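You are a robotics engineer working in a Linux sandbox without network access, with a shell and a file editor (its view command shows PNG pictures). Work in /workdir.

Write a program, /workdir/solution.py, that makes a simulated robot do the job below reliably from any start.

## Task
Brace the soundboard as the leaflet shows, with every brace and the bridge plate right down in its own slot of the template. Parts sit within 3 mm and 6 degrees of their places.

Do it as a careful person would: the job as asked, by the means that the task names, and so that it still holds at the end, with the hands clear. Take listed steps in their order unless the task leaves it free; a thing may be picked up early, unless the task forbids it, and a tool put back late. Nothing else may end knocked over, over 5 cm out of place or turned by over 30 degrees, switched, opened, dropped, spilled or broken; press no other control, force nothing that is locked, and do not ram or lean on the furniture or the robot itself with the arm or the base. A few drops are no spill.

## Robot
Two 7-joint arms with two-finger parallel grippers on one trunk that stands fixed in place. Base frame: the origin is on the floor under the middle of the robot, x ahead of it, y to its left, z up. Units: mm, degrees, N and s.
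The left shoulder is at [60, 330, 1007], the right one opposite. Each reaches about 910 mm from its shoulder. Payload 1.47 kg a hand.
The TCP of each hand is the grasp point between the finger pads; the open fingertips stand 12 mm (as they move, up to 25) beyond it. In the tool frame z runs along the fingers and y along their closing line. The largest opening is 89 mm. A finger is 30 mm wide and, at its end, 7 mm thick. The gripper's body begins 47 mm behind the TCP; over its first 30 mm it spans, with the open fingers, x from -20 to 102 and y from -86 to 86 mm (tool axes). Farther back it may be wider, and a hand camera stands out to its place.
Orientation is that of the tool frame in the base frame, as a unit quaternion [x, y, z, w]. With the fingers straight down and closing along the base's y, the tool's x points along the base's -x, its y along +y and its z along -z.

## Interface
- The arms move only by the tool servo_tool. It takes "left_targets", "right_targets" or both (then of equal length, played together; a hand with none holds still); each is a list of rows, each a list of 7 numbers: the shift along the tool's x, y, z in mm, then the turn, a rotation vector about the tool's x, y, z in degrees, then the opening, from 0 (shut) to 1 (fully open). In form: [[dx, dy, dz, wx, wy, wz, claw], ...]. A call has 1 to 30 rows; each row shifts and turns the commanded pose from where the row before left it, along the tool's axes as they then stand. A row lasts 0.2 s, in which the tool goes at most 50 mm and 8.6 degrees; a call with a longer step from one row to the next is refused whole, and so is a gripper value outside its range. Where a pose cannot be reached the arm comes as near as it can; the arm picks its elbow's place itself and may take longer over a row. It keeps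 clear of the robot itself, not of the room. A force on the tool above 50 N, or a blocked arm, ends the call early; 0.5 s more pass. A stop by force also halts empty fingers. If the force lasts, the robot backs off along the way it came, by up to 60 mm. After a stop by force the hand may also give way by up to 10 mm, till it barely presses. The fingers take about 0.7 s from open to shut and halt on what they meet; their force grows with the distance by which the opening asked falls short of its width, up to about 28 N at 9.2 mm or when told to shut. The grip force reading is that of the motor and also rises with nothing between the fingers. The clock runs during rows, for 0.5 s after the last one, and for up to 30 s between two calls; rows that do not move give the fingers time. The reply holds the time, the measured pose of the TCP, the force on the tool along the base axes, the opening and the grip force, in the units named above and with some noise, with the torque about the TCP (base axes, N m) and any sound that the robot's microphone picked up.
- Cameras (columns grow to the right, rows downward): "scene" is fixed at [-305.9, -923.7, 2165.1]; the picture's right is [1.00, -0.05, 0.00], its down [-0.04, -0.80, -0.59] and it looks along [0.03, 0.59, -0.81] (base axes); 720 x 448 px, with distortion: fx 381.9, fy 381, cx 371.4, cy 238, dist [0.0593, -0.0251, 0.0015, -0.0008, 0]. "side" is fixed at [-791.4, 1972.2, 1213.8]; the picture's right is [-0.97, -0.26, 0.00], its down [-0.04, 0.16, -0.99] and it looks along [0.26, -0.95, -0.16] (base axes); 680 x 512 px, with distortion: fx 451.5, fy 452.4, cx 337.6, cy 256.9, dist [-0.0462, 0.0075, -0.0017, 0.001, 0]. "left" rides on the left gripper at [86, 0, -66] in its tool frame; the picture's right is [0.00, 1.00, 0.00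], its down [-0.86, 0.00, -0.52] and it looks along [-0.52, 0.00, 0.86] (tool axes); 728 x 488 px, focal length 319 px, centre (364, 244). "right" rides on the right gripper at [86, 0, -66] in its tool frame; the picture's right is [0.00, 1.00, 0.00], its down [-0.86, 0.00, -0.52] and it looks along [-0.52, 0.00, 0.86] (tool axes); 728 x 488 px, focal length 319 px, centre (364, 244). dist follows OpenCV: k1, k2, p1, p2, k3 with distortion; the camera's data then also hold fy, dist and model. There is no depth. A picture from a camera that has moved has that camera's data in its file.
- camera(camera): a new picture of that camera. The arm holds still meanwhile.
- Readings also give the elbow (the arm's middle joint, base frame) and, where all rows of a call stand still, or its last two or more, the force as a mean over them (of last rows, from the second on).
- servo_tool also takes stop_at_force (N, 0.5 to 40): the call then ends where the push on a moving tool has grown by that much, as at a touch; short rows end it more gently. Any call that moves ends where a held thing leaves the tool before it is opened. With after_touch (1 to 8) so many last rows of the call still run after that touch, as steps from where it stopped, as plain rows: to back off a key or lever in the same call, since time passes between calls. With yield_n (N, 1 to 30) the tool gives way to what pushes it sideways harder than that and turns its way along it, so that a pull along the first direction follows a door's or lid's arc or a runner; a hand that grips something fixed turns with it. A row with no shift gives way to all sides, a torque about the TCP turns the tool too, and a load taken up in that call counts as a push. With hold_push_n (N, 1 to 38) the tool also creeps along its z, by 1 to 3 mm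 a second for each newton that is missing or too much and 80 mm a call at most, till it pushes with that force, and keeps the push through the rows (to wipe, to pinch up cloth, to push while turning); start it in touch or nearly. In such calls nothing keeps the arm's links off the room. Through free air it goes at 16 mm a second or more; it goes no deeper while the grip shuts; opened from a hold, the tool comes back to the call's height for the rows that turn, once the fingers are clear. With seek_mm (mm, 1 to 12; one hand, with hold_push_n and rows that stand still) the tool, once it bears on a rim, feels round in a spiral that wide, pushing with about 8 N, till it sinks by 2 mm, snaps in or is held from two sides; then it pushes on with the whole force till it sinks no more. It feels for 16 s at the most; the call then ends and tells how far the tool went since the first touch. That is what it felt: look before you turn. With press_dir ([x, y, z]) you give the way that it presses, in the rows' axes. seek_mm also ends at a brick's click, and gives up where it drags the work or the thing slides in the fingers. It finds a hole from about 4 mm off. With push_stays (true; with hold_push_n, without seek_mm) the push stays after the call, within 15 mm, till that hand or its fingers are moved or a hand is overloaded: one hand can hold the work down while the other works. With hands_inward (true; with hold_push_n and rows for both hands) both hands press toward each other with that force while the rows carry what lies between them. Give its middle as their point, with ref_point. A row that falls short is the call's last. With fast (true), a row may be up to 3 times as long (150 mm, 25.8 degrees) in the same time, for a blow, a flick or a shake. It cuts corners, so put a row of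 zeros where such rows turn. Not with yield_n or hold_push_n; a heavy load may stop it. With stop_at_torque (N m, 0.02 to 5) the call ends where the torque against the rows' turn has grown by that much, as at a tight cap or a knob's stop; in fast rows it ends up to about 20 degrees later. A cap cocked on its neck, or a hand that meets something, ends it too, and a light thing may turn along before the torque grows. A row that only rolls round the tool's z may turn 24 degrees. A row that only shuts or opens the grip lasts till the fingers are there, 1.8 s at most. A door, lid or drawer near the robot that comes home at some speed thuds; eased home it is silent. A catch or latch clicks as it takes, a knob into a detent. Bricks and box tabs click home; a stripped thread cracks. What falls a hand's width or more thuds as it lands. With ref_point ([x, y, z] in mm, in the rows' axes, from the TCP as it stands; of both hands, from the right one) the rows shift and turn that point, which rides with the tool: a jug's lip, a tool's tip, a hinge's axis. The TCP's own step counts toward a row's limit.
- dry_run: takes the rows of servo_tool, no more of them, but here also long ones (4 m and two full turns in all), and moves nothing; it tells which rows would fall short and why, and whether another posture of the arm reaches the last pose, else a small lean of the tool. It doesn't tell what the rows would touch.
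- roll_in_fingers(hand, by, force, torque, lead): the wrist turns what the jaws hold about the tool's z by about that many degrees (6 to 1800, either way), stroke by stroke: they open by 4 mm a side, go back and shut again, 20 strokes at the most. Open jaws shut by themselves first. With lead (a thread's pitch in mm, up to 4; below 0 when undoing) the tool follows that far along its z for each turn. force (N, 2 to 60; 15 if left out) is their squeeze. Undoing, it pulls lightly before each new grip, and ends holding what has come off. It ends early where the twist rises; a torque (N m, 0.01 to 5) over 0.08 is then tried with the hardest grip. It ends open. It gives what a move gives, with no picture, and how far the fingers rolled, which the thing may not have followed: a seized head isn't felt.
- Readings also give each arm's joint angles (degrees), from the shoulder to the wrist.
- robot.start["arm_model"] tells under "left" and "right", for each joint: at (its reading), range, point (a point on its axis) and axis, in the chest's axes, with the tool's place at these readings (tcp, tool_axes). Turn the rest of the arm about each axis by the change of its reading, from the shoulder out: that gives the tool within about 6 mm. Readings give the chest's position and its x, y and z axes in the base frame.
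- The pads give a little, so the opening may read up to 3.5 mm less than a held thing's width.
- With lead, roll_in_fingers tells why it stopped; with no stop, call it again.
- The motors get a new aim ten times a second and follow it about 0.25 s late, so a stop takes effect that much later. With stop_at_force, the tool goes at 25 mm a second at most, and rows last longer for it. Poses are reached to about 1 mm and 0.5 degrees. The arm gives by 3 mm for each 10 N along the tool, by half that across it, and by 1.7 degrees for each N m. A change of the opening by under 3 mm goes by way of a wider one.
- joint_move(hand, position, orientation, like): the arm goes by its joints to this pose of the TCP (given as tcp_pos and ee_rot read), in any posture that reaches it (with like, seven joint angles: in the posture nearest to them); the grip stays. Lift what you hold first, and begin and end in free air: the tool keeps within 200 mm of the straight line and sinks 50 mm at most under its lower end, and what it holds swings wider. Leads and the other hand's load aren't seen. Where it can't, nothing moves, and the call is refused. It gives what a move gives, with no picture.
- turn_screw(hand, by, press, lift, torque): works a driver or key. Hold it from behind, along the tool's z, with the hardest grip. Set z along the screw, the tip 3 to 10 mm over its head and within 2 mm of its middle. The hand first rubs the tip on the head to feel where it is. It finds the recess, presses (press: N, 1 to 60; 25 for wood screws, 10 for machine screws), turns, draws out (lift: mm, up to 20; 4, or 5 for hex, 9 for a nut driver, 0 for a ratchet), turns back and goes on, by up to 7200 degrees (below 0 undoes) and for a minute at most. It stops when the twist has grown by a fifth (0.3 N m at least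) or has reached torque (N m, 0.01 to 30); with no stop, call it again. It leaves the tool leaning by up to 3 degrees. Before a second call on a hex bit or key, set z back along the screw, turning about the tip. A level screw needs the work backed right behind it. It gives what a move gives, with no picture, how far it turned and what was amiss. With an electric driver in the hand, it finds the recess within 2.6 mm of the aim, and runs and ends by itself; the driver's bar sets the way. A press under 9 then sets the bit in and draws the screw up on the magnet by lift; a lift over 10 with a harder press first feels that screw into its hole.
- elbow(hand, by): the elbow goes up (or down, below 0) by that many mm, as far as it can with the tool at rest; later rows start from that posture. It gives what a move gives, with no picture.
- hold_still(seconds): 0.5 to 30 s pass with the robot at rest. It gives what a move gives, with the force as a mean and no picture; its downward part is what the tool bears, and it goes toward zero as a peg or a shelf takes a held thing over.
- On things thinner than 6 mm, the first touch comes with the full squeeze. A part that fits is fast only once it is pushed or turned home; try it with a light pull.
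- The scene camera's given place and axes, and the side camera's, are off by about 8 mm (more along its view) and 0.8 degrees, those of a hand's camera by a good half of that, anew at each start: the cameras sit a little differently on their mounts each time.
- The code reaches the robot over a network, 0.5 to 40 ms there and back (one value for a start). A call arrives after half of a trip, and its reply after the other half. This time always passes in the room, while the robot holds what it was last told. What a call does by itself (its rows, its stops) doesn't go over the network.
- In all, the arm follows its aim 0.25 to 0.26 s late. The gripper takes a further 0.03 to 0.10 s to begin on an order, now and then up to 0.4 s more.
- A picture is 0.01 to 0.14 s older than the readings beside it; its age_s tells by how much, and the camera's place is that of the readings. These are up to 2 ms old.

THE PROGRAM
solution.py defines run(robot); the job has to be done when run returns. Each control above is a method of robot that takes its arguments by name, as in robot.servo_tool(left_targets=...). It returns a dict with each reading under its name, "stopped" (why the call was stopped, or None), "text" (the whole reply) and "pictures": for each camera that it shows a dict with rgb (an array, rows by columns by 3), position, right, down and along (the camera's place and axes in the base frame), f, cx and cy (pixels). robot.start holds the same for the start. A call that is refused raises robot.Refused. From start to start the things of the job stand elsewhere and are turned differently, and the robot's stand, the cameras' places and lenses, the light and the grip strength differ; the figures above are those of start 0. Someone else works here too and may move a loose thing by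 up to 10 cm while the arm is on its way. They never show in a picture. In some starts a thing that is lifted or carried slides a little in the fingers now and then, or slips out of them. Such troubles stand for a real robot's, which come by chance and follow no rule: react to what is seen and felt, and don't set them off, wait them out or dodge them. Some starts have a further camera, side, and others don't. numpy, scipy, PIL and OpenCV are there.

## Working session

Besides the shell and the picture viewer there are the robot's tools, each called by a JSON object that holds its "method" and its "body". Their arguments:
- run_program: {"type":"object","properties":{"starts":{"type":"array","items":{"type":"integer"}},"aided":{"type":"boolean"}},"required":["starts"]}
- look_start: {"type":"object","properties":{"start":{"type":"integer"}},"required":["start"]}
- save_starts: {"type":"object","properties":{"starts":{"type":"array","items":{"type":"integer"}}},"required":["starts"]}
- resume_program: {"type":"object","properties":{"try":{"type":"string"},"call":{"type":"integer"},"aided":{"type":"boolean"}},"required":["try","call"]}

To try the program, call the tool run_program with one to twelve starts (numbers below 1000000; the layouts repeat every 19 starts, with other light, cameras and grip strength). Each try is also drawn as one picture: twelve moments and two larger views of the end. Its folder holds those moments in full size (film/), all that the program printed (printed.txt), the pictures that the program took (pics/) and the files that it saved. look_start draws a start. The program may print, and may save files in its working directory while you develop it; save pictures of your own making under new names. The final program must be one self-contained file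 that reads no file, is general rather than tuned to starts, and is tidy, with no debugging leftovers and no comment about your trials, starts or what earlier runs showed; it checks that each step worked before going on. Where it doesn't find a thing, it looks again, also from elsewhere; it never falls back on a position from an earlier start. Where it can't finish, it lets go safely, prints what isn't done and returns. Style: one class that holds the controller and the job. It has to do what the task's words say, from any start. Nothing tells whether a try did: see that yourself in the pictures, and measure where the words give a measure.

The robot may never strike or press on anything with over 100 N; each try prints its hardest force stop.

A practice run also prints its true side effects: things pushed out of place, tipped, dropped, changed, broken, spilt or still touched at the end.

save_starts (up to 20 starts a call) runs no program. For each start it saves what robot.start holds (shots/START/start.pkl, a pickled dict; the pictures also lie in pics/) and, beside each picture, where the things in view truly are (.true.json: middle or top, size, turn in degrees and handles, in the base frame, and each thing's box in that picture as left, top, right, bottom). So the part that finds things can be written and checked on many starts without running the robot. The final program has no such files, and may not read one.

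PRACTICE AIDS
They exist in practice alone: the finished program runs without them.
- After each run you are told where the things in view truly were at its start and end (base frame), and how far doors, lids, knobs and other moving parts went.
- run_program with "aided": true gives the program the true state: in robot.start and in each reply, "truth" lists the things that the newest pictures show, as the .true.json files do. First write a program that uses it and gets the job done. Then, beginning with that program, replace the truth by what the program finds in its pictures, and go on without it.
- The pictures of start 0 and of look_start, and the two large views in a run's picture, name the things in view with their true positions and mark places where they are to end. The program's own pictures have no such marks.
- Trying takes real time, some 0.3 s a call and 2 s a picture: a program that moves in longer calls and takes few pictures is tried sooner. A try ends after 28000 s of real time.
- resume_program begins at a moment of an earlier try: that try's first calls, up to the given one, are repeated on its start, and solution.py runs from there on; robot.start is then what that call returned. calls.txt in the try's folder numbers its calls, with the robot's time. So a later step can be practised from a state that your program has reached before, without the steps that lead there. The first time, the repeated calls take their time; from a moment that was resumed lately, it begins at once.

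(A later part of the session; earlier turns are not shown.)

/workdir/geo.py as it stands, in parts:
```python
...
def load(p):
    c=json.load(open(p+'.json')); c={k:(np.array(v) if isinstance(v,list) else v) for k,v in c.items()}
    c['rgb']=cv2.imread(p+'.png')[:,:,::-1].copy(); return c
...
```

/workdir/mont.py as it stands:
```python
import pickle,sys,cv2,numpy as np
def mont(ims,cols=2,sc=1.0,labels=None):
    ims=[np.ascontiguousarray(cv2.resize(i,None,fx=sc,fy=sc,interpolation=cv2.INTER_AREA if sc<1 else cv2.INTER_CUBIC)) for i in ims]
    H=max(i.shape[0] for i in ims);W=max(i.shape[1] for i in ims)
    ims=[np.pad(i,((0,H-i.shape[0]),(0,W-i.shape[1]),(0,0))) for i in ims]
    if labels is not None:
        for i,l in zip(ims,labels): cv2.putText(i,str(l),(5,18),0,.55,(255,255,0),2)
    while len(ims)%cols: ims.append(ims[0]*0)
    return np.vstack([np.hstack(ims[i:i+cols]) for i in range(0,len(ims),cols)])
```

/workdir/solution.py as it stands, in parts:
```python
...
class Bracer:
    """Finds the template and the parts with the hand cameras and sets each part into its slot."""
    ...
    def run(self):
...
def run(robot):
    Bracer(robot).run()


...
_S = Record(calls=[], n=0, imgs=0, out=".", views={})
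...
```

{"method": "run_program", "body": {"starts": [1,6,7,9,10,11], "aided": true}}

```text
start 1: the program ran to its end; ended at 1328 s after 617 calls; force stops 0; side effects: none; picture: runs/009_start1/film.png
truly, at the start (base frame, mm): notched brace middle [589.0, 314.0, 748.0], turned -1.0 degrees; bridging brace middle [619.0, -262.0, 748.0], turned -1.0 degrees; wide brace middle [541.0, 371.0, 748.0], turned 2.0 degrees; long tone bar middle [637.0, 446.0, 748.0], turned -3.0 degrees; short tone bar middle [643.0, 555.0, 748.0], turned -145.0 degrees; finger brace middle [442.0, -327.0, 748.0], turned -10.0 degrees; stub brace middle [576.0, -301.0, 748.0], turned 5.0 degrees; stub brace middle [723.0, -296.0, 748.0], turned -6.0 degrees; finger brace middle [452.0, -360.0, 748.0], turned -4.0 degrees; stub brace middle [559.0, -353.0, 748.0], turned -12.0 degrees; stub brace middle [683.0, -394.0, 748.0], turned 5.0 degrees; bridge plate middle [525.0, -427.0, 755.0], turned -69.0 degrees; plate rest middle [525.0, -427.0, 747.0], turned -69.0 degrees
truly, at the end (base frame, mm): notched brace middle [594.0, 46.0, 769.0], turned -45.0 degrees; bridging brace middle [646.0, 46.0, 769.0], turned -135.0 degrees; wide brace middle [541.0, 371.0, 748.0], turned 2.0 degrees; long tone bar middle [613.0, 167.0, 769.0], turned -21.0 degrees; short tone bar middle [664.0, 199.0, 769.0], turned 159.0 degrees; finger brace middle [578.0, -142.0, 767.0], turned 0.0 degrees; stub brace middle [576.0, -301.0, 748.0], turned 5.0 degrees; stub brace middle [723.0, -296.0, 748.0], turned -6.0 degrees; finger brace middle [452.0, -360.0, 748.0], turned -4.0 degrees; stub brace middle [559.0, -353.0, 748.0], turned -12.0 degrees; stub brace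 middle [683.0, -394.0, 748.0], turned 5.0 degrees; bridge plate middle [620.0, 83.0, 762.0], turned -90.0 degrees; plate rest middle [525.0, -427.0, 747.0], turned -69.0 degrees; clamp bar middle [770.0, -790.0, 748.0], turned -90.0 degrees
Stopped: the finger brace could not be set
Not set: finger brace, finger brace, wide brace, stub brace, stub brace, stub brace, stub brace
cpu 552.9287860400001 calls 617

start 6: the program ran to its end; ended at 1162 s after 634 calls; force stops 0; side effects: none; picture: runs/009_start6/film.png
truly, at the start (base frame, mm): notched brace middle [639.0, 271.0, 748.0], turned 4.0 degrees; bridging brace middle [680.0, -311.0, 748.0], turned -2.0 degrees; wide brace middle [603.0, 329.0, 748.0], turned 1.0 degrees; long tone bar middle [707.0, 399.0, 748.0], turned -175.0 degrees; short tone bar middle [685.0, 488.0, 748.0], turned 39.0 degrees; finger brace middle [524.0, -368.0, 748.0], turned -47.0 degrees; stub brace middle [594.0, -364.0, 748.0], turned 4.0 degrees; stub brace middle [750.0, -352.0, 748.0], turned -10.0 degrees; finger brace middle [503.0, -473.0, 748.0], turned -164.0 degrees; stub brace middle [622.0, -445.0, 748.0], turned 11.0 degrees; stub brace middle [793.0, -396.0, 748.0], turned 11.0 degrees; bridge plate middle [766.0, -510.0, 755.0], turned -76.0 degrees
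truly, at the end (base frame, mm): notched brace middle [644.0, -4.0, 769.0], turned -45.0 degrees; bridging brace middle [696.0, -4.0, 769.0], turned -135.0 degrees; wide brace middle [670.0, -193.0, 769.0], turned 0.0 degrees; long tone bar middle [663.0, 118.0, 769.0], turned 158.0 degrees; short tone bar middle [713.0, 150.0, 769.0], turned -21.0 degrees; finger brace middle [760.0, -9.0, 769.0], turned -25.0 degrees; stub brace middle [796.0, 42.0, 769.0], turned -25.0 degrees; stub brace middle [734.0, -149.0, 769.0], turned 90.0 degrees; finger brace middle [580.0, -9.0, 769.0], turned -155.0 degrees; stub brace middle [544.0, 43.0, 769.0], turned 25.0 degrees; stub brace middle [606.0, -149.0, 769.0], turned 90.0 degrees; bridge plate middle [670.0, 33.0, 762.0], turned -90.0 degrees; plate rest middle [766.0, -510.0, 747.0], turned -76.0 degrees
All the parts are down in their slots.
cpu 145.26934719599998 calls 634

start 7: the program ran to its end; ended at 1116 s after 647 calls; force stops 0; side effects: none; picture: runs/009_start7/film.png
truly, at the start (base frame, mm): notched brace middle [604.0, 386.0, 748.0], turned -1.0 degrees; bridging brace middle [632.0, -213.0, 748.0], turned 1.0 degrees; wide brace middle [562.0, 440.0, 748.0], turned -2.0 degrees; long tone bar middle [626.0, 494.0, 748.0], turned 12.0 degrees; short tone bar middle [504.0, 591.0, 748.0], turned -16.0 degrees; finger brace middle [543.0, -339.0, 748.0], turned 4.0 degrees; stub brace middle [487.0, -276.0, 748.0], turned 26.0 degrees; stub brace middle [682.0, -290.0, 748.0], turned 11.0 degrees; finger brace middle [468.0, -366.0, 748.0], turned 71.0 degrees; stub brace middle [577.0, -282.0, 748.0], turned -23.0 degrees; stub brace middle [766.0, -343.0, 748.0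], turned -73.0 degrees; bridge plate middle [586.0, -415.0, 755.0], turned -96.0 degrees; plate rest middle [586.0, -415.0, 747.0], turned -96.0 degrees
truly, at the end (base frame, mm): notched brace middle [594.0, 96.0, 769.0], turned -45.0 degrees; bridging brace middle [646.0, 96.0, 769.0], turned -135.0 degrees; wide brace middle [620.0, -93.0, 769.0], turned 0.0 degrees; long tone bar middle [612.0, 217.0, 769.0], turned -21.0 degrees; short tone bar middle [664.0, 249.0, 769.0], turned -21.0 degrees; finger brace middle [530.0, 91.0, 769.0], turned -155.0 degrees; stub brace middle [495.0, 143.0, 769.0], turned 25.0 degrees; stub brace middle [684.0, -49.0, 769.0], turned 90.0 degrees; finger brace middle [711.0, 92.0, 769.0], turned -25.0 degrees; stub brace middle [746.0, 142.0, 769.0], turned -25.0 degrees; stub brace middle [556.0, -49.0, 769.0], turned -90.0 degrees; bridge plate middle [620.0, 133.0, 762.0], turned -90.0 degrees; plate rest middle [586.0, -415.0, 747.0], turned -96.0 degrees; clamp bar middle [770.0, -740.0, 748.0], turned -90.0 degrees; clamp bar middle [770.0, -795.0, 748.0], turned -90.0 degrees
All the parts are down in their slots.
cpu 125.083191591 calls 647

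start 9: the program ran to its end; ended at 673 s after 400 calls; force stops 0; side effects: none; picture: runs/009_start9/film.png
truly, at the start (base frame, mm): notched brace middle [674.0, 331.0, 748.0], turned 5.0 degrees; bridging brace middle [730.0, -253.0, 748.0], turned 0.0 degrees; wide brace middle [569.0, 397.0, 748.0], turned -1.0 degrees; long tone bar middle [670.0, 433.0, 748.0], turned 180.0 degrees; short tone bar middle [614.0, 510.0, 748.0], turned -147.0 degrees; finger brace middle [503.0, -314.0, 748.0], turned 15.0 degrees; stub brace middle [629.0, -285.0, 748.0], turned 11.0 degrees; stub brace middle [734.0, -310.0, 748.0], turned 15.0 degrees; finger brace middle [525.0, -409.0, 748.0], turned 121.0 degrees; stub brace middle [598.0, -378.0, 748.0], turned 21.0 degrees; stub brace middle [696.0, -379.0, 748.0], turned -5.0 degrees; bridge plate middle [677.0, -458.0, 755.0], turned -63.0 degrees; plate rest middle [677.0, -458.0, 747.0], turned -63.0 degrees
truly, at the end (base frame, mm): notched brace middle [644.0, 46.0, 769.0], turned -45.0 degrees; bridging brace middle [730.0, -253.0, 748.0], turned 0.0 degrees; wide brace middle [569.0, 397.0, 748.0], turned -1.0 degrees; long tone bar middle [670.0, 433.0, 748.0], turned 180.0 degrees; short tone bar middle [614.0, 510.0, 748.0], turned -147.0 degrees; finger brace middle [503.0, -314.0, 748.0], turned 15.0 degrees; stub brace middle [629.0, -285.0, 748.0], turned 11.0 degrees; stub brace middle [734.0, -310.0, 748.0], turned 15.0 degrees; finger brace middle [525.0, -409.0, 748.0], turned 121.0 degrees; stub brace middle [598.0, -378.0, 748.0], turned 21.0 degrees; stub brace middle [696.0, -379.0, 748.0], turned -5.0 degrees; bridge plate middle [677.0, -458.0, 755.0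], turned -63.0 degrees; plate rest middle [677.0, -458.0, 747.0], turned -63.0 degrees
Stopped: the bridging brace could not be set
Not set: bridging brace, bridge plate, long tone bar, short tone bar, finger brace, finger brace, wide brace, stub brace, stub brace, stub brace, stub brace
cpu 87.442303199 calls 400

start 10: the program ran to its end; ended at 1033 s after 597 calls; force stops 0; side effects: none; picture: runs/009_start10/film.png
truly, at the start (base frame, mm): notched brace middle [731.0, 264.0, 748.0], turned -2.0 degrees; bridging brace middle [637.0, -377.0, 748.0], turned 3.0 degrees; wide brace middle [597.0, 349.0, 748.0], turned 175.0 degrees; long tone bar middle [573.0, 211.0, 748.0], turned 1.0 degrees; short tone bar middle [587.0, 480.0, 748.0], turned -43.0 degrees; finger brace middle [509.0, -419.0, 748.0], turned 8.0 degrees; stub brace middle [604.0, -422.0, 748.0], turned 8.0 degrees; stub brace middle [786.0, -430.0, 748.0], turned 5.0 degrees; finger brace middle [496.0, -455.0, 748.0], turned 9.0 degrees; stub brace middle [635.0, -457.0, 748.0], turned 7.0 degrees; stub brace middle [704.0, -475.0, 748.0], turned 1.0 degrees; bridge plate middle [610.0, -526.0, 755.0], turned -94.0 degrees
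truly, at the end (base frame, mm): notched brace middle [644.0, -54.0, 769.0], turned -45.0 degrees; bridging brace middle [697.0, -54.0, 769.0], turned -135.0 degrees; wide brace middle [670.0, -243.0, 769.0], turned 180.0 degrees; long tone bar middle [662.0, 67.0, 769.0], turned -22.0 degrees; short tone bar middle [713.0, 100.0, 769.0], turned -21.0 degrees; finger brace middle [579.0, -59.0, 769.0], turned 25.0 degrees; stub brace middle [545.0, -8.0, 769.0], turned 25.0 degrees; stub brace middle [606.0, -199.0, 769.0], turned 90.0 degrees; finger brace middle [761.0, -58.0, 769.0], turned -25.0 degrees; stub brace middle [734.0, -199.0, 769.0], turned 90.0 degrees; stub brace middle [796.0, -7.0, 769.0], turned -25.0 degrees; bridge plate middle [670.0, -17.0, 762.0], turned -90.0 degrees; plate rest middle [610.0, -526.0, 747.0], turned -94.0 degrees
All the parts are down in their slots.
cpu 112.821405954 calls 597

start 11: the program ran to its end; ended at 1361 s after 774 calls; force stops 0; side effects: none; picture: runs/009_start11/film.png
truly, at the start (base frame, mm): notched brace middle [657.0, 292.0, 748.0], turned 0.0 degrees; bridging brace middle [691.0, -331.0, 748.0], turned -2.0 degrees; wide brace middle [600.0, 326.0, 748.0], turned 3.0 degrees; long tone bar middle [550.0, 497.0, 748.0], turned -150.0 degrees; short tone bar middle [606.0, 384.0, 748.0], turned 171.0 degrees; finger brace middle [518.0, -372.0, 748.0], turned 5.0 degrees; stub brace middle [616.0, -376.0, 748.0], turned -6.0 degrees; stub brace middle [755.0, -368.0, 748.0], turned 13.0 degrees; finger brace middle [513.0, -409.0, 748.0], turned -7.0 degrees; stub brace middle [604.0, -405.0, 748.0], turned 4.0 degrees; stub brace middle [811.0, -417.0, 748.0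], turned 16.0 degrees; bridge plate middle [636.0, -490.0, 755.0], turned -68.0 degrees
truly, at the end (base frame, mm): notched brace middle [644.0, -4.0, 769.0], turned -45.0 degrees; bridging brace middle [696.0, -4.0, 769.0], turned -135.0 degrees; wide brace middle [642.0, 40.0, 784.0], turned 3.0 degrees; long tone bar middle [663.0, 117.0, 769.0], turned 159.0 degrees; short tone bar middle [713.0, 149.0, 769.0], turned 159.0 degrees; finger brace middle [761.0, -8.0, 769.0], turned -25.0 degrees; stub brace middle [647.0, 19.0, 775.0], turned 0.0 degrees; stub brace middle [755.0, -368.0, 748.0], turned 13.0 degrees; finger brace middle [579.0, -9.0, 769.0], turned 25.0 degrees; stub brace middle [604.0, -405.0, 748.0], turned 4.0 degrees; stub brace middle [811.0, -417.0, 748.0], turned 16.0 degrees; bridge plate middle [670.0, 33.0, 762.0], turned -90.0 degrees; plate rest middle [636.0, -490.0, 747.0], turned -68.0 degrees
Stopped: no bridge plate was found
Not set: bridge plate, wide brace, stub brace, stub brace, stub brace, stub brace
cpu 188.750975972 calls 774
```

```bash
cd /workdir && cat > lg2.sh <<'E'
#!/bin/bash
grep "DROPPED\|FOUND\|LOST\|FAILED\|NOT THERE\|ASTRAY\|REFUSED\|near?\|dry\|] plan.*\(75\.\|-3\.  \)" "$1/log.txt" | sed 's/\(GRASP FAILED [^]]*\] [0-9.]*\).*/\1/; s/  */ /g' | cut -c1-${2:-150}
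E
chmod +x lg2.sh; echo "## 9"; grep -v "\] move\|calib" runs/009_start9/log.txt | grep -v "guess" | sed 's/  */ /g' | cut -c1-200 | sed -n 1,50p
```

```text
## 9
[0] template left 0.46 [662. 24. 761.8 0. 0. 0. ] [667. 23.14 756.76 0.1 0.56 -0.02] 0.99 530
[32] plate 3460 [ 7.06 -477.98 -7. 27.53 0. 0. ] 0.66 220
[32] notch {('notched brace', 1): 6.89, ('notched brace', -1): 4.08, ('bridging brace', 1): 74.12, ('bridging brace', -1): 2.61}
[32] bar bridging brace [ 60.99 -273.35] -0.52 359.07 9.92 [ 60.29 -273.29 -21. -0.48 0. 0. ] 0.99 671
[32] bar stub brace [ -40.83 -304.39] -168.99 50.22 8.86 [ -40.9 -304.41 -21. -168.7 0. 0. ] 0.91 125
[32] bar stub brace [ 64.35 -329.42] -165.03 50.54 8.83 [ 63.84 -329.55 -21. -164.98 0. 0. ] 0.97 128
[32] bar finger brace [-167.86 -333.53] -164.88 75.20 8.64 [-167.64 -333.43 -21. -164.99 0. 0. ] 0.90 155
[32] bar stub brace [ -72.08 -397.3 ] -158.86 50.76 8.61 [ -72.08 -397.48 -21. -158.96 0. 0. ] 0.93 169
[32] bar stub brace [ 26.5 -399.02] -5.35 50.72 8.83 [ 26.23 -399.22 -21. -5.09 0. 0. ] 0.96 165
[32] bar finger brace [-145.24 -428.84] -58.39 75.95 9.27 [-144.69 -428.38 -21. -58.55 0. 0. ] 0.97 206
[63] notch {('notched brace', 1): 151.22, ('notched brace', -1): 3.80, ('bridging brace', 1): 5.29, ('bridging brace', -1): 2.61}
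[63] bar notched brace [ 4.08 310.08] 5.15 360.52 9.05 [ 4.45 310.35 -21. 5.16 0. 0. ] 0.98 680
[63] bar wide brace [-100.5 376.34] 178.79 232.20 13.51 [-99.9 376.42 -21. 178.77 0. 0. ] 1.00 480
[63] bar long tone bar [ 0. 412.53] -0.38 207.03 8.18 [ 0.27 412.76 -21. -0.23 0. 0. ] 0.92 523
[63] bar short tone bar [-55.34 489.25] 32.84 161.06 8.05 [-55.18 489.31 -21. 32.91 0. 0. ] 0.98 365
[63] ===== notched brace
[63] plan notched brace left cost 0.50 from [ 4.45 310.35 -21. 5.16 0. 0. ] to [-26.15 26.15 0. -45. 0. 0. ] grip [ 0. 0. 30.92 0. 0. 180. ]
[67] fresh 67 [-1.77 0.15 0. 0. 0. 0.01] 1.00 187
[70] gripped 9.30 26.50 [-0.5, -0.5, -0.3] rel [ 0.12 -0.26 -0.67 0.34 0.17 -0.12]
[74] touch [0. 0.] -0.15 [ 0.04 0.38 -0.15 0.01 -0.11 -0.13] [-1.0, 1.4, 5.4] [0.2, 0.21, 0.03]
[75] wiggle [ 0.39 0.44 -0.25 -0. -0.36 -0.13] [-2.0, 0.6, 5.8]
[83] truth notched brace [-26.1 25.84 8.33] -45.00 0 [761.0, 778.0]
[83] seated? notched brace [80, 83] [ 0.25 0.03 -0.15 -0. 0.08 -0.03] ends [ 0.09 -0.39] 0.96 357
[83] ===== bridging brace
[95] bar wide brace [-100.5 376.59] 178.84 232.20 13.31 [-100.16 376.68 -21. 178.72 0. 0. ] 0.99 475
[95] bar long tone bar [ 0.5 412.56] 179.58 206.04 7.95 [ 0.22 412.41 -21. 179.77 0. 0. ] 0.98 559
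[95] bar short tone bar [-55.47 489.23] 32.82 160.22 8.84 [-55.1 489.24 -21. 32.89 0. 0. ] 0.98 365
[108] plate 3467 [ 7.1 -478.03 -7. 27.4 0. 0. ] 0.76 255
[108] notch {('notched brace', 1): 11.69, ('notched brace', -1): 4.17, ('bridging brace', 1): 89.65, ('bridging brace', -1): 2.07}
[108] bar bridging brace [ 60.98 -273.9 ] -0.47 361.04 10.41 [ 60.53 -273.71 -21. -0.51 0. 0. ] 1.00 673
[108] bar stub brace [ -40.81 -305. ] -168.97 51.61 9.40 [ -40.59 -304.83 -21. -168.72 0. 0. ] 1.00 127
[108] bar finger brace [-167.71 -334.07] -164.92 75.72 9.23 [-167.48 -333.9 -21. -164.85 0. 0. ] 0.99 167
[108] bar stub brace [ 64.37 -330.01] -165.41 51.69 9.11 [ 64.11 -330.04 -21. -164.99 0. 0. ] 1.00 135
[108] bar stub brace [ -71.98 -397.74] -159.21 51.33 9.08 [ -71.86 -397.68 -21. -158.77 0. 0. ] 0.98 177
[108] bar stub brace [ 26.1 -399.35] -5.03 51.42 9.28 [ 26.34 -399.39 -21. -5.22 0. 0. ] 0.98 177
[108] bar finger brace [-145.13 -429.15] -58.33 75.29 9.91 [-144.53 -428.44 -21. -58.69 0. 0. ] 1.00 214
[108] ===== bridging brace
[121] bar wide brace [-100.5 376.5] 178.86 232.19 13.41 [-100.27 376.55 -21. 178.76 0. 0. ] 1.00 480
[121] bar long tone bar [ 0.5 412.45] -0.32 206.03 8.45 [ 0.16 412.64 -21. -0.3 0. 0. ] 0.99 563
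[121] bar short tone bar [-55.39 489.11] 32.82 160.82 8.89 [-55.02 489.39 -21. 32.84 0. 0. ] 0.98 361
[134] plate 3472 [ 7.36 -477.96 -7. 27.38 0. 0. ] 0.74 248
[134] notch {('notched brace', 1): 12.16, ('notched brace', -1): 3.30, ('bridging brace', 1): 86.91, ('bridging brace', -1): 3.95}
[134] bar bridging brace [ 61.49 -273.7 ] -0.46 360.04 10.31 [ 60.67 -273.57 -21. -0.5 0. 0. ] 1.00 672
[134] bar stub brace [ -40.72 -304.94] -168.94 51.80 9.40 [ -40.64 -304.76 -21. -168.86 0. 0. ] 1.00 132
[134] bar stub brace [ 64.6 -329.86] -165.17 51.70 9.05 [ 64.27 -329.91 -21. -165.03 0. 0. ] 1.00 135
[134] bar finger brace [-167.72 -334.05] -164.87 75.72 9.69 [-167.35 -333.97 -21. -164.78 0. 0. ] 0.95 161
[134] bar stub brace [ -72. -397.68] -159.20 51.33 9.18 [ -71.7 -397.64 -21. -158.83 0. 0. ] 0.98 172
[134] bar stub brace [ 26.92 -399.38] -5.35 51.62 9.34 [ 26.56 -399.3 -21. -5.2 0. 0. ] 0.99 178
[134] bar finger brace [-145.21 -429.01] -58.41 75.62 10.05 [-144.41 -428.36 -21. -58.72 0. 0. ] 1.00 215
[134] ===== bridging brace
```

```bash
cd /workdir && for s in 1 6 7 10 11; do echo "## $s"; ./lg2.sh runs/009_start$s 125 | head -36; done
```

```text
## 1
[159] DROPPED short tone bar roll 0 [ 27.56 472.95 48.03 25.07 0.05 -0.21]
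[159] LOST [ 27.56 472.95 48.03]
[171] FOUND short tone bar [ 29.25 470.03 -21.35 26.89 0.03 0.85] centre [ 29.31 469.92 -13.35] 0.98 440 [162, 165, 168, 171]
[201] DROPPED finger brace roll 0 [ -48.68 -171.11 53.46 -17.08 -0.13 -0.11]
[201] LOST [ -48.68 -171.11 53.46]
[226] FOUND finger brace [ -41.91 -169.3 2.23 0.19 0.2 -70.13] centre [ -41.93 -161.77 4.95] 0.99 218 [217, 220, 223, 226]
[226] plan finger brace right cost 98.52 from [ -41.91 -169.3 2.23 0.19 0.2 -70.13] to [-99.99 -19.82 75. 0. 0. -45. ] grip [
[226] plan finger brace left cost 6.44 from [-99.99 -19.82 75. 0. 0. -45. ] to [ 90.6 21.47 0. -24.83 0. 0. ] grip [-21.79 0.
[233] GRASP FAILED [ 1.23 3.21 -5.39 -0.46 0.2 0.1 ] 26.40
[261] FOUND finger brace [ -41.71 -169.05 2.82 0.28 -0.11 -69.29] centre [ -41.75 -161.57 5.65] 0.95 208 [251, 254, 257, 261]
[261] plan finger brace right cost 98.77 from [ -41.71 -169.05 2.82 0.28 -0.11 -69.29] to [-99.99 -19.82 75. 25. 0. -45. ] gr
[261] plan finger brace left cost 7.50 from [-99.99 -19.82 75. 25. 0. -45. ] to [ 90.6 21.47 0. 155.17 0. 0. ] grip [ 21.79 -
[268] GRASP FAILED [ 0.59 -2.63 -7.03 -0.12 -0.14 -0.2 ] 25.70
[296] FOUND finger brace [ -41.77 -169.29 2.32 0.11 0.14 -69.55] centre [ -41.78 -161.8 5.12] 0.98 215 [287, 290, 293, 296]
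[296] plan finger brace right cost 109.56 from [ -41.77 -169.29 2.32 0.11 0.14 -69.55] to [-99.99 -19.82 75. -25. 0. -45. ] g
[296] plan finger brace left cost 6.20 from [-99.99 -19.82 75. -25. 0. -45. ] to [ 90.6 21.47 0. -24.83 0. 0. ] grip [-21.79 
[304] GRASP FAILED [-0.67 -1.85 -6. 0.2 -0.14 0.12] 26.70
[331] FOUND finger brace [ -41.6 -169.12 3.11 0.13 0.12 -69.56] centre [ -41.62 -161.63 5.91] 0.98 216 [322, 325, 328, 331]
[331] plan finger brace right cost 110.07 from [ -41.6 -169.12 3.11 0.13 0.12 -69.56] to [-99.99 -19.82 75. -25. 0. -45. ] gr
[331] plan finger brace left cost 7.32 from [-99.99 -19.82 75. -25. 0. -45. ] to [ 90.6 21.47 0. -24.83 0. 0. ] grip [ 19.45 
[339] GRASP FAILED [-1.55 0.67 -7.4 0.44 -0.24 0.23] 25.60
[369] FOUND finger brace [ -41.59 -169.31 2.54 0.32 -0.17 -70.26] centre [ -41.64 -161.78 5.24] 0.96 211 [360, 363, 366, 369]
[369] plan finger brace right cost 111.96 from [ -41.59 -169.31 2.54 0.32 -0.17 -70.26] to [-99.99 -19.82 75. 0. 0. -45. ] gr
[369] plan finger brace left cost 6.44 from [-99.99 -19.82 75. 0. 0. -45. ] to [ 90.6 21.47 0. -24.83 0. 0. ] grip [-21.79 0.
[376] GRASP FAILED [ 1.6 1.93 -6.34 -0.13 0.12 0.18] 26.50
[403] FOUND finger brace [ -41.87 -169.09 2.36 0.41 -0.26 -68.67] centre [ -41.93 -161.64 5.27] 0.96 211 [394, 397, 400, 403]
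[403] plan finger brace right cost 111.97 from [ -41.87 -169.09 2.36 0.41 -0.26 -68.67] to [-99.99 -19.82 75. 0. 0. -45. ] gr
[403] plan finger brace left cost 6.44 from [-99.99 -19.82 75. 0. 0. -45. ] to [ 90.6 21.47 0. -24.83 0. 0. ] grip [-21.79 0.
[410] GRASP FAILED [ 1.27 0.4 -5.63 -0.1 0.51 0.33] 26.30
[439] FOUND finger brace [ -41.85 -169.25 2.93 0.34 -0.34 -70.81] centre [ -41.91 -161.7 5.56] 0.96 211 [429, 432, 435, 439]
[439] plan finger brace right cost 111.96 from [ -41.85 -169.25 2.93 0.34 -0.34 -70.81] to [-99.99 -19.82 75. 0. 0. -45. ] gr
[439] plan finger brace left cost 7.57 from [-99.99 -19.82 75. 0. 0. -45. ] to [ 90.6 21.47 0. -24.83 0. 0. ] grip [ 19.45 0.
[446] GRASP FAILED [ 0.74 -2.23 -7.75 -0.04 -0.24 -0.08] 25.00
[473] FOUND finger brace [ -41.69 -169.43 2.86 0.15 -0.02 -70.66] centre [ -41.71 -161.88 5.51] 0.98 216 [464, 467, 470, 473]
[473] plan finger brace right cost 112.21 from [ -41.69 -169.43 2.86 0.15 -0.02 -70.66] to [-99.99 -19.82 75. 25. 0. -45. ] g
[473] plan finger brace left cost 7.50 from [-99.99 -19.82 75. 25. 0. -45. ] to [ 90.6 21.47 0. 155.17 0. 0. ] grip [ 21.79 -
## 6
[74] DROPPED notched brace roll 35 [-22.86 188.71 56.19 -18.33 0. 35.1 ]
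[74] LOST [-22.86 188.71 56.19]
[86] FOUND notched brace [-18.75 204.64 5.02 -15.35 0.09 -0.64] centre [-18.72 204.73 13.37] 0.96 931 [77, 80, 83, 86]
[118] DROPPED bridging brace roll 0 [ 11.44 -266.97 48.7 -7.75 0.02 -0.22]
[118] LOST [ 11.44 -266.97 48.7 ]
[142] FOUND bridging brace [ 9.13 -277.87 -16.39 -4.47 -0.04 94.32] centre [ 8.48 -286.17 -17.01] 0.89 800 [133, 136, 139, 14
[142] plan bridging brace right cost 7.89 from [ 9.13 -277.87 -16.39 -4.47 -0.04 94.32] to [-150.25 29.35 75. 155. 0. 45. ] g
[142] plan bridging brace left cost 29.45 from [-150.25 29.35 75. 155. 0. 45. ] to [ 26.15 26.15 0. -135. 0. 0. ] grip [-30.7
[211] DROPPED long tone bar roll -35 [ 2.66 216.08 56.36 -13.43 -0.3 -35.17]
[211] LOST [ 2.66 216.08 56.36]
[237] FOUND long tone bar [ -0.91 207.28 8.17 166.29 0.01 -89.72] centre [ -2.81 199.5 8.21] 0.98 557 [228, 231, 234, 237]
[237] plan long tone bar left cost 2.91 from [ -0.91 207.28 8.17 166.29 0.01 -89.72] to [-150.25 29.35 75. -155. 0. -45. ] gr
[237] plan long tone bar right cost 15.67 from [-150.25 29.35 75. -155. 0. -45. ] to [ -7.36 147.59 0. 158.55 0. 0. ] grip [ 
[276] LOST [ 13.23 518.28 35.1 ]
[288] FOUND short tone bar [ 15.09 519.04 -20.79 39.25 0.03 0.19] centre [ 15.11 519.02 -12.79] 0.97 433 [279, 282, 285, 288]
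[334] DROPPED finger brace roll 0 [ -15.18 -139.19 49.44 -35.06 -0.03 0.11]
[334] LOST [ -15.18 -139.19 49.44]
[373] FOUND finger brace [ -9.2 -132.21 6.14 115.01 8.9 94.17] centre [ -1.93 -128.92 5.57] 0.99 218 [364, 367, 370, 373]
[373] plan finger brace right cost 4.37 from [ -9.2 -132.21 6.14 115.01 8.9 94.17] to [-150.25 29.35 75. 155. 0. 45. ] grip [
[373] plan finger brace left cost 9.72 from [-150.25 29.35 75. 155. 0. 45. ] to [ 90.6 21.47 0. 155.17 0. 0. ] grip [ 23.26 -
[433] LOST [-50.66 234.17 36.34]
[434] ASTRAY [-4.7 -5.7 -0.2 0.34 0.11 -0.57] [] [85.6, -14.7, -112.4, 100.7, -14.4, 73.8, -22.9]
[473] FOUND wide brace [-69.56 316.66 -20.49 2.47 0.04 0.89] centre [-69.55 316.54 -12.49] 0.92 586 [464, 467, 470, 473]
[493] plan stub brace right cost 0.59 from [ -75.51 -334.73 -21. -176. 0. 0. ] to [-162. -35. -3. 125. 0. 0.] grip [ -0. -0. 
[507] plan stub brace left cost 11.22 from [-162. -35. -3. 125. 0. 0.] to [125.68 72.52 0. 155.17 0. 0. ] grip [ 13.88 -0. 34
## 7
[116] DROPPED bridge plate roll 0 [ -15.63 -134.34 51.33 -2.52 -0.01 -0.36]
[116] LOST [ -15.63 -134.34 51.33]
[143] FOUND bridge plate [ -15.28 -132.6 4.29 -1.41 0.39 -0.88] centre [ -15.27 -132.58 5.79] 0.84 345 [134, 137, 140, 143]
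[199] DROPPED short tone bar roll 0 [-52.39 387.71 50.68 162.1 0.01 -0.03]
[199] LOST [-52.39 387.71 50.68]
[229] FOUND short tone bar [-41.46 400.08 -16.7 176.52 -0.08 92.8 ] centre [-40.97 408.06 -17.09] 0.98 439 [220, 223, 226, 22
[229] plan short tone bar left cost 4.04 from [-41.46 400.08 -16.7 176.52 -0.08 92.8 ] to [-100.15 -69.36 75. 25. 0. 45. ] gr
[229] plan short tone bar right cost 3.17 from [-100.15 -69.36 75. 25. 0. 45. ] to [-175. -100. -3. 90. 0. 0.] grip [-21. 0. 
[253] plan short tone bar left cost 0.69 from [-175. -100. -3. 90. 0. 0.] to [ 43.47 179.25 0. 158.55 0. 0. ] grip [ -0. -0. 
[286] DROPPED finger brace roll 0 [ -35.67 -223.19 50.73 -68.77 0.03 -0.14]
[286] LOST [ -35.67 -223.19 50.73]
[318] FOUND finger brace [ -91.68 -302.08 -17.85 33.63 0.5 -91.91] centre [ -96.11 -295.42 -18.11] 0.96 212 [309, 312, 315, 3
[318] plan finger brace right cost 2.86 from [ -91.68 -302.08 -17.85 33.63 0.5 -91.91] to [-100.15 -69.36 75. 0. 0. -45. ] gr
[318] plan finger brace left cost 4.06 from [-100.15 -69.36 75. 0. 0. -45. ] to [ 90.6 21.47 0. -24.83 0. 0. ] grip [-21. 0. 
[358] DROPPED finger brace roll 35 [ -90.4 -89.27 57.7 -161.66 -0.06 -35.12]
[358] LOST [-90.4 -89.27 57.7 ]
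[397] FOUND finger brace [-87.89 85.51 18.37 135.48 -0.71 166.05] centre [-86.61 86.95 10.61] 0.93 96 [388, 391, 394, 397]
[438] FOUND finger brace [-104.29 -65.33 12. 144.91 16.62 -99.21] centre [-108.53 -72.01 10.78] 0.97 213 [428, 431, 434, 438]
[438] plan finger brace right cost 19.68 from [-104.29 -65.33 12. 144.91 16.62 -99.21] to [-100.15 -69.36 75. 25. 0. -45. ] g
[438] plan finger brace left cost 3.96 from [-100.15 -69.36 75. 25. 0. -45. ] to [-90.6 21.47 0. 24.83 0. 0. ] grip [-33. -0.
[500] DROPPED stub brace roll 0 [102.34 9.96 51.71 -24.48 -0.23 0.14]
[500] LOST [102.34 9.96 51.71]
[542] FOUND stub brace [100.68 4.57 4.16 161.3 -0.34 0.49] centre [100.74 4.62 12.16] 0.94 154 [533, 536, 539, 542]
## 10
[92] ASTRAY [-0.65 0.69 -0.16 9.52 0.04 0.07] ['right hand out of reach, approached as far as the arm can: row 16 (row 16: th
[94] DROPPED bridging brace roll -35 [ -21.37 -170.59 55.02 -51.84 0.59 -24.95]
[94] LOST [ -21.37 -170.59 55.02]
[118] FOUND bridging brace [ -21.03 -177.71 5.18 -51.01 0.19 1.36] centre [ -21.16 -177.86 13.53] 0.99 922 [109, 112, 115, 11
[149] DROPPED bridge plate roll 0 [ -33.62 -213.44 50.94 -1.88 -0. -0.03]
[149] LOST [ -33.62 -213.44 50.94]
[174] FOUND bridge plate [ -31.13 -216.81 6.75 3.64 -2.7 5.1 ] centre [ -31.19 -216.95 8.24] 0.90 370 [164, 167, 170, 174]
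[238] plan finger brace right cost 12.34 from [-174.12 -375.64 -21. -170.49 0. 0. ] to [ 90.6 21.47 0. 155.17 0. 0. ] grip [ 
[272] DROPPED finger brace roll 0 [-101.21 -19.6 49.97 -157.2 0.23 0.14]
[272] LOST [-101.21 -19.6 49.97]
[305] FOUND finger brace [-97.91 -27.15 8.83 16.47 -0.3 89.22] centre [-95.65 -34.83 8.94] 1.00 219 [296, 299, 302, 305]
[305] plan finger brace left cost 2.61 from [-97.91 -27.15 8.83 16.47 -0.3 89.22] to [-149.98 81.02 75. 25. 0. 45. ] grip [-2
[305] plan finger brace right cost 3.81 from [-149.98 81.02 75. 25. 0. 45. ] to [-90.6 21.47 0. 24.83 0. 0. ] grip [ 21. 0. 3
[336] plan wide brace left cost 38.80 from [-72.84 428.89 -21. 175.12 0. 0. ] to [ 0. -163.16 0. 180. 0. 0. ] grip [ 58.35 -0
[348] DROPPED wide brace roll 35 [ -24.56 21.41 61.09 -162.35 4.87 -28.27]
[348] LOST [-24.56 21.41 61.09]
[384] FOUND wide brace [-36.07 16.87 15.16 17.08 -6.7 3.31] centre [-36.82 16.15 23.09] 0.98 625 [375, 378, 381, 384]
[457] DROPPED stub brace roll 0 [ 55.85 -138.21 50.27 -95.8 -0.12 -0.14]
[457] LOST [ 55.85 -138.21 50.27]
[495] FOUND stub brace [ 57.23 -127.9 9.04 70.8 0.17 91.24] centre [ 64.78 -130.53 8.86] 1.00 160 [486, 489, 492, 495]
[495] plan stub brace right cost 39.72 from [ 57.23 -127.9 9.04 70.8 0.17 91.24] to [-149.98 81.02 75. 155. 0. 45. ] grip [21
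[495] plan stub brace left cost 3.17 from [-149.98 81.02 75. 155. 0. 45. ] to [-168. -35. -3. 90. 0. 0.] grip [-21. -0. 30.87
[518] plan stub brace right cost 2.91 from [-168. -35. -3. 90. 0. 0.] to [ 64.05 -119.1 0. 90. 0. 0. ] grip [ 0. 0. 30.87 0. 
[538] plan stub brace right cost 5.65 from [ 115.54 -350.06 -21. -175.07 0. 0. ] to [ -64.05 -119.1 0. -90. 0. 0. ] grip [ 1.
## 11
[74] DROPPED notched brace roll -35 [-20.15 218.86 55.48 -12.6 0.08 -34.91]
[74] LOST [-20.15 218.86 55.48]
[86] FOUND notched brace [-22.6 217.04 8.07 -12.86 0.05 -89.68] centre [-20.74 225.18 8.11] 0.96 856 [77, 80, 83, 86]
[86] plan notched brace left cost 3.94 from [-22.6 217.04 8.07 -12.86 0.05 -89.68] to [-149.88 31.52 75. -155. 0. -45. ] grip
[86] plan notched brace right cost 3.62 from [-149.88 31.52 75. -155. 0. -45. ] to [-26.15 26.15 0. -45. 0. 0. ] grip [-21. -
[150] DROPPED bridge plate roll 0 [ -27.61 -330.87 52.49 16.35 -0.21 -0.03]
[150] LOST [ -27.61 -330.87 52.49]
[174] FOUND bridge plate [ -29.67 -322.16 -21.2 2.4 0.29 0.24] centre [ -29.67 -322.17 -19.7 ] 0.75 308 [165, 168, 171, 174]
[182] GRASP FAILED [ 3.75 4.04 -11.76 -0.57 0. 0.22] 50.00
[207] FOUND bridge plate [ -27.79 -309.34 -21.38 -5.51 -0.07 1.28] centre [ -27.79 -309.38 -19.88] 0.71 292 [198, 201, 204, 2
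[263] DROPPED short tone bar roll -35 [-57.02 377.13 55.73 169.72 -0.06 34.92]
[263] LOST [-57.02 377.13 55.73]
[302] FOUND short tone bar [-55.68 394.17 -17.49 24.91 -0.02 -91.71] centre [-59.05 401.42 -17.73] 0.97 436 [293, 296, 299, 3
[302] plan short tone bar left cost 4.32 from [-55.68 394.17 -17.49 24.91 -0.02 -91.71] to [-149.88 31.52 75. -155. 0. -45. ]
[302] plan short tone bar right cost 3.17 from [-149.88 31.52 75. -155. 0. -45. ] to [-175. -100. -3. -90. 0. 0.] grip [-21. 
[326] plan short tone bar left cost 0.69 from [-175. -100. -3. -90. 0. 0.] to [ 43.47 179.25 0. -21.45 0. 0. ] grip [ 0. 0. 3
[381] DROPPED finger brace roll -35 [-107.28 -121.79 54.86 15.03 -0.15 -34.83]
[381] LOST [-107.28 -121.79 54.86]
[426] FOUND finger brace [ 43.22 -239.24 3.11 3.65 -4.29 -87.68] centre [ 42.69 -231.26 3.43] 0.63 83 [417, 420, 423, 426]
[426] plan finger brace right cost 2.73 from [ 43.22 -239.24 3.11 3.65 -4.29 -87.68] to [-149.88 31.52 75. 25. 0. -45. ] grip
[426] plan finger brace left cost 2.52 from [-149.88 31.52 75. 25. 0. -45. ] to [-90.6 21.47 0. 24.83 0. 0. ] grip [-21. -0. 
[430] NOT THERE
[475] FOUND finger brace [-108.82 -137.08 7.01 169.52 -0.58 88.95] centre [-107.37 -129.21 7.15] 0.97 127 [466, 469, 472, 475
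[475] plan finger brace right cost 2.62 from [-108.82 -137.08 7.01 169.52 -0.58 88.95] to [-149.88 31.52 75. 180. 0. 45. ] gr
[475] plan finger brace left cost 2.77 from [-149.88 31.52 75. 180. 0. 45. ] to [ -90.6 21.47 0. -155.17 0. 0. ] grip [ 21. -
[514] DROPPED wide brace roll 0 [-28.27 53.1 51.42 1.23 0.37 -0.11]
[514] LOST [-28.27 53.1 51.42]
[533] near? [ 0.64 -0.85 1.16 0. -0.55 0.41] 0.42 86
[559] NOT FOUND bridge plate [ 0. 63. 0.]
[571] FOUND wide brace [-28.09 61.93 22.58 2.51 0.08 -89.58] centre [-28.44 69.92 22.64] 0.99 623 [562, 565, 568, 571]
[608] NOT FOUND bridge plate (-80, 0)
[620] NOT FOUND bridge plate (80, 0)
[633] NOT FOUND bridge plate (-80, -330)
[645] NOT FOUND bridge plate (80, -330)
[658] NOT FOUND bridge plate (-80, 350)
[670] NOT FOUND bridge plate (80, 350)
```

```bash
cd /workdir && grep "^\[397\]" runs/009_start7/log.txt | sed 's/  */ /g' | grep -v "guess.* 0\.[0-5][0-9] [0-9]*$" | cut -c1-150; grep "^\[426\]" runs/009_start11/log.txt | sed 's/  */ /g' | grep -v "guess.* 0\.[0-5][0-9] [0-9]*$"| cut -c1-150; python3 - <<'E'
import cv2,pickle,numpy as np
from mont import *
out=[]
for d,n,ns in (('runs/009_start7',397,(388,394)),('runs/009_start11',426,(417,423))):
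    s,c=pickle.load(open(d+'/rec.pkl','rb'))
    ims=[cv2.imdecode(list(c[k-1][2]['pictures'].values())[0]['rgb'],1)[...,::-1] for k in ns]
    m=cv2.imread(f'{d}/dbg_{n}_search.png'); m=cv2.resize(m,(488,488),interpolation=cv2.INTER_NEAREST)
    out.append(np.hstack(ims+[m]))
cv2.imwrite('v/a.png',cv2.resize(np.vstack(out),None,fx=.8,fy=.8,interpolation=cv2.INTER_AREA))
E
```

```text
[397] match 0.86 84 102 144
[397] guess 3 [-103.8 -66.45 11.49 144. 16. -90. ] [-104.35 -65.33 12.01 144.84 16.25 -99.31] 0.84 184
[397] guess 3 [-103.8 -66.45 16.49 144. 16. -90. ] [-104.36 -65.34 12.01 144.84 16.26 -99.26] 0.84 184
[397] match 0.74 93 177 136
[397] guess 0 [-91.61 77.93 8.32 136. -1.06 0. ] [-89.54 93.02 3.04 137.27 -2.82 -15.16] 0.79 80
[397] guess 0 [-91.61 77.93 13.32 136. -1.06 0. ] [-86.25 90.02 2.89 136.75 -1.86 -15.41] 0.80 78
[397] guess 1 [-97.01 72.02 20.32 136. -1.06 90. ] [-94.91 81.82 16.25 136.67 -1.93 109.91] 0.66 71
[397] guess 1 [-97.01 72.02 25.32 136. -1.06 90. ] [-97.14 84.47 16.01 136.51 -2.1 110.22] 0.64 70
[397] guess 2 [-91.4 77.73 24.32 136. -1.06 180. ] [-87.89 85.51 18.37 135.48 -0.71 166.05] 0.93 96
[397] guess 2 [-91.4 77.73 29.32 136. -1.06 180. ] [-86.8 84.34 18.46 134.72 0.22 166.19] 0.92 94
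[397] guess 3 [-85.9 83.53 20.32 136. -1.06 -90. ] [-87.79 92.22 12.97 137.63 -3.45 -69.22] 0.64 69
[397] guess 3 [-85.9 83.53 25.32 136. -1.06 -90. ] [-90.92 95.55 12.95 137.32 -2.7 -69.78] 0.64 70
[397] match 0.70 101 10 2
[397] guess 0 [ -75.58 -256.28 -30.65 2. 0.65 -0. ] [ -81.19 -241.09 -6.33 -1.42 1.29 -33.39] 0.60 73
[397] guess 0 [ -75.58 -256.28 -25.65 2. 0.65 -0. ] [ -78.55 -240.41 -5.59 -2.94 3.01 -33.51] 0.62 72
[397] guess 2 [ -75.4 -256.27 -14.65 2. 0.65 180. ] [ -76.42 -236.54 2.74 2.76 -2.67 147.38] 0.68 77
[397] guess 2 [ -75.4 -256.27 -9.65 2. 0.65 180. ] [ -78.46 -231.73 7.42 1.67 -1.99 146.91] 0.67 76
[397] guess 3 [ -75.16 -264.27 -18.65 2. 0.65 -90. ] [ -73.76 -257.25 -15.87 -3.15 3.66 -90.93] 0.62 68
[397] guess 3 [ -75.16 -264.27 -13.65 2. 0.65 -90. ] [ -76.04 -249.45 -10. -6.93 6.75 -57.74] 0.67 80
[397] truth finger brace [-109.11 -71.74 10.36] -35.00 99 [757.0, 788.0]
[397] truth finger brace [91.16 20.68 7.55] -25.00 0 [761.0, 777.0]
[397] FOUND finger brace [-87.89 85.51 18.37 135.48 -0.71 166.05] centre [-86.61 86.95 10.61] 0.93 96 [388, 391, 394, 397]
[397] ===== finger brace
[426] match 0.87 167 38 0
[426] guess 0 [ 39.77 -232.79 -5.3 0. -0.2 0. ] [ 43.97 -237.78 -5.04 1.2 -1. -35.75] 0.65 50
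[426] guess 1 [ 39.73 -224.79 6.7 0. -0.2 90. ] [ 40.33 -228.52 -2.66 5.53 -6.66 90.23] 0.76 86
[426] guess 3 [ 39.73 -240.79 6.7 0. -0.2 -90. ] [ 43.22 -239.24 3.11 3.65 -4.29 -87.68] 0.63 83
[426] match 0.84 75 38 0
[426] match 0.84 127 38 0
[426] truth finger brace [91.17 21.51 7.9 ] -25.00 0 [761.0, 777.0]
[426] truth finger brace [-106.44 -128.69 8.84] -11.00 90 [766.0, 774.0]
[426] FOUND finger brace [ 43.22 -239.24 3.11 3.65 -4.29 -87.68] centre [ 42.69 -231.26 3.43] 0.63 83 [417, 420, 423, 426]
[426] ===== finger brace
[426] plan finger brace right cost 2.73 from [ 43.22 -239.24 3.11 3.65 -4.29 -87.68] to [-149.88 31.52 75. 25. 0. -45. ] grip [ 21. -21.99 8. 0. 0. -9
[426] plan finger brace left cost 2.52 from [-149.88 31.52 75. 25. 0. -45. ] to [-90.6 21.47 0. 24.83 0. 0. ] grip [-21. -0. 30.87 180. 0. 180. ]
```

View /workdir/v/a.png

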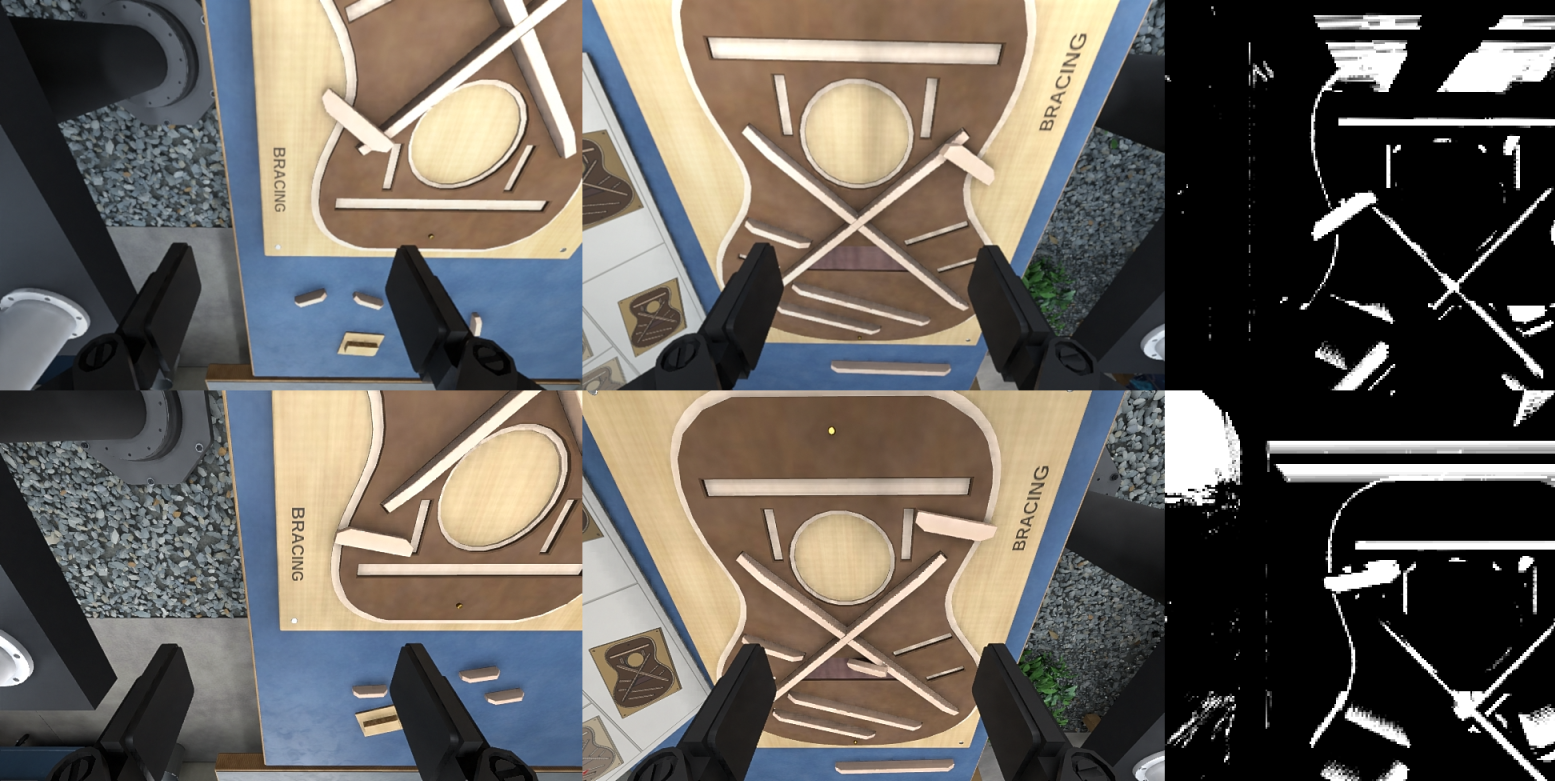

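```bash
cd /workdir && cat > harvest.py <<'E'
"""Replays runs with their own code and stores the state at each search."""
import sys,pickle,importlib.util,io,contextlib,cv2,os,numpy as np
class End(Exception): pass
class Fake:
    class Refused(Exception): pass
    def __init__(s,d,m): s.start,s.calls=pickle.load(open(d+'/rec.pkl','rb')); s.i=0; s.m=m
    def __getattr__(s,name):
        def call(**k):
            if s.i>=len(s.calls): raise End()
            n,k0,r=s.calls[s.i]
            if n!=name:
                if name=='joint_move': raise s.Refused()
                print('DIVERGED',s.i,file=sys.stderr); raise End()
            s.i+=1; s.m._S.calls.append(None)
            r=dict(r); r['pictures']={h:{**c,'rgb':cv2.imdecode(c['rgb'],1)} for h,c in r['pictures'].items()}
            return r
        return call
for d in sys.argv[1:]:
    spec=importlib.util.spec_from_file_location('m',d+'/solution.py'); m=importlib.util.module_from_spec(spec); spec.loader.exec_module(m)
    m._S.out='v'; m.dbg_image=lambda *a:None
    cases=[]; orig=m.Bracer.search; seen={}
    def search(self,kind,spot,*a,**k):
        i0=self.robot.i; st=dict(kind=kind,spot=np.array(spot),template=dict(self.template),mount=dict(self.mount),
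            loose=[(p.kind,p.pose) for p in self.loose],placed=[(p.kind,p.pose) for p in self.placed],run=d)
        r=orig(self,kind,spot,*a,**k)
        st['shots']=[self.robot.calls[i] for i in range(i0,self.robot.i) if self.robot.calls[i][0]=='camera']; st['n']=self.robot.i
        cases.append(st)
        if len(cases)>=int(os.environ.get('MAXC',9)): raise End()
        return r
    m.Bracer.search=search
    with contextlib.redirect_stdout(io.StringIO()):
        try: m.Bracer(Fake(d,m)).run()
        except End: pass
    os.makedirs('cases',exist_ok=True)
    for c in cases: pickle.dump(c,open(f"cases/{d.split('/')[-1]}_{c['n']:03d}.pkl",'wb'))
    print(d,len(cases))
E
(MAXC=3 python3 harvest.py runs/009_start1 runs/008_start5 runs/008_start15 runs/008_start2 runs/008_start13; python3 harvest.py runs/009_start6 )& python3 harvest.py runs/009_start7 runs/009_start10 runs/009_start11; wait; ls cases | wc -l
```

```text
runs/009_start1 3
runs/008_start5 3
runs/008_start15 2
runs/008_start2 3
runs/008_start13 1
runs/009_start7 6
runs/009_start10 5
runs/009_start11 9
runs/009_start6 6
38
```

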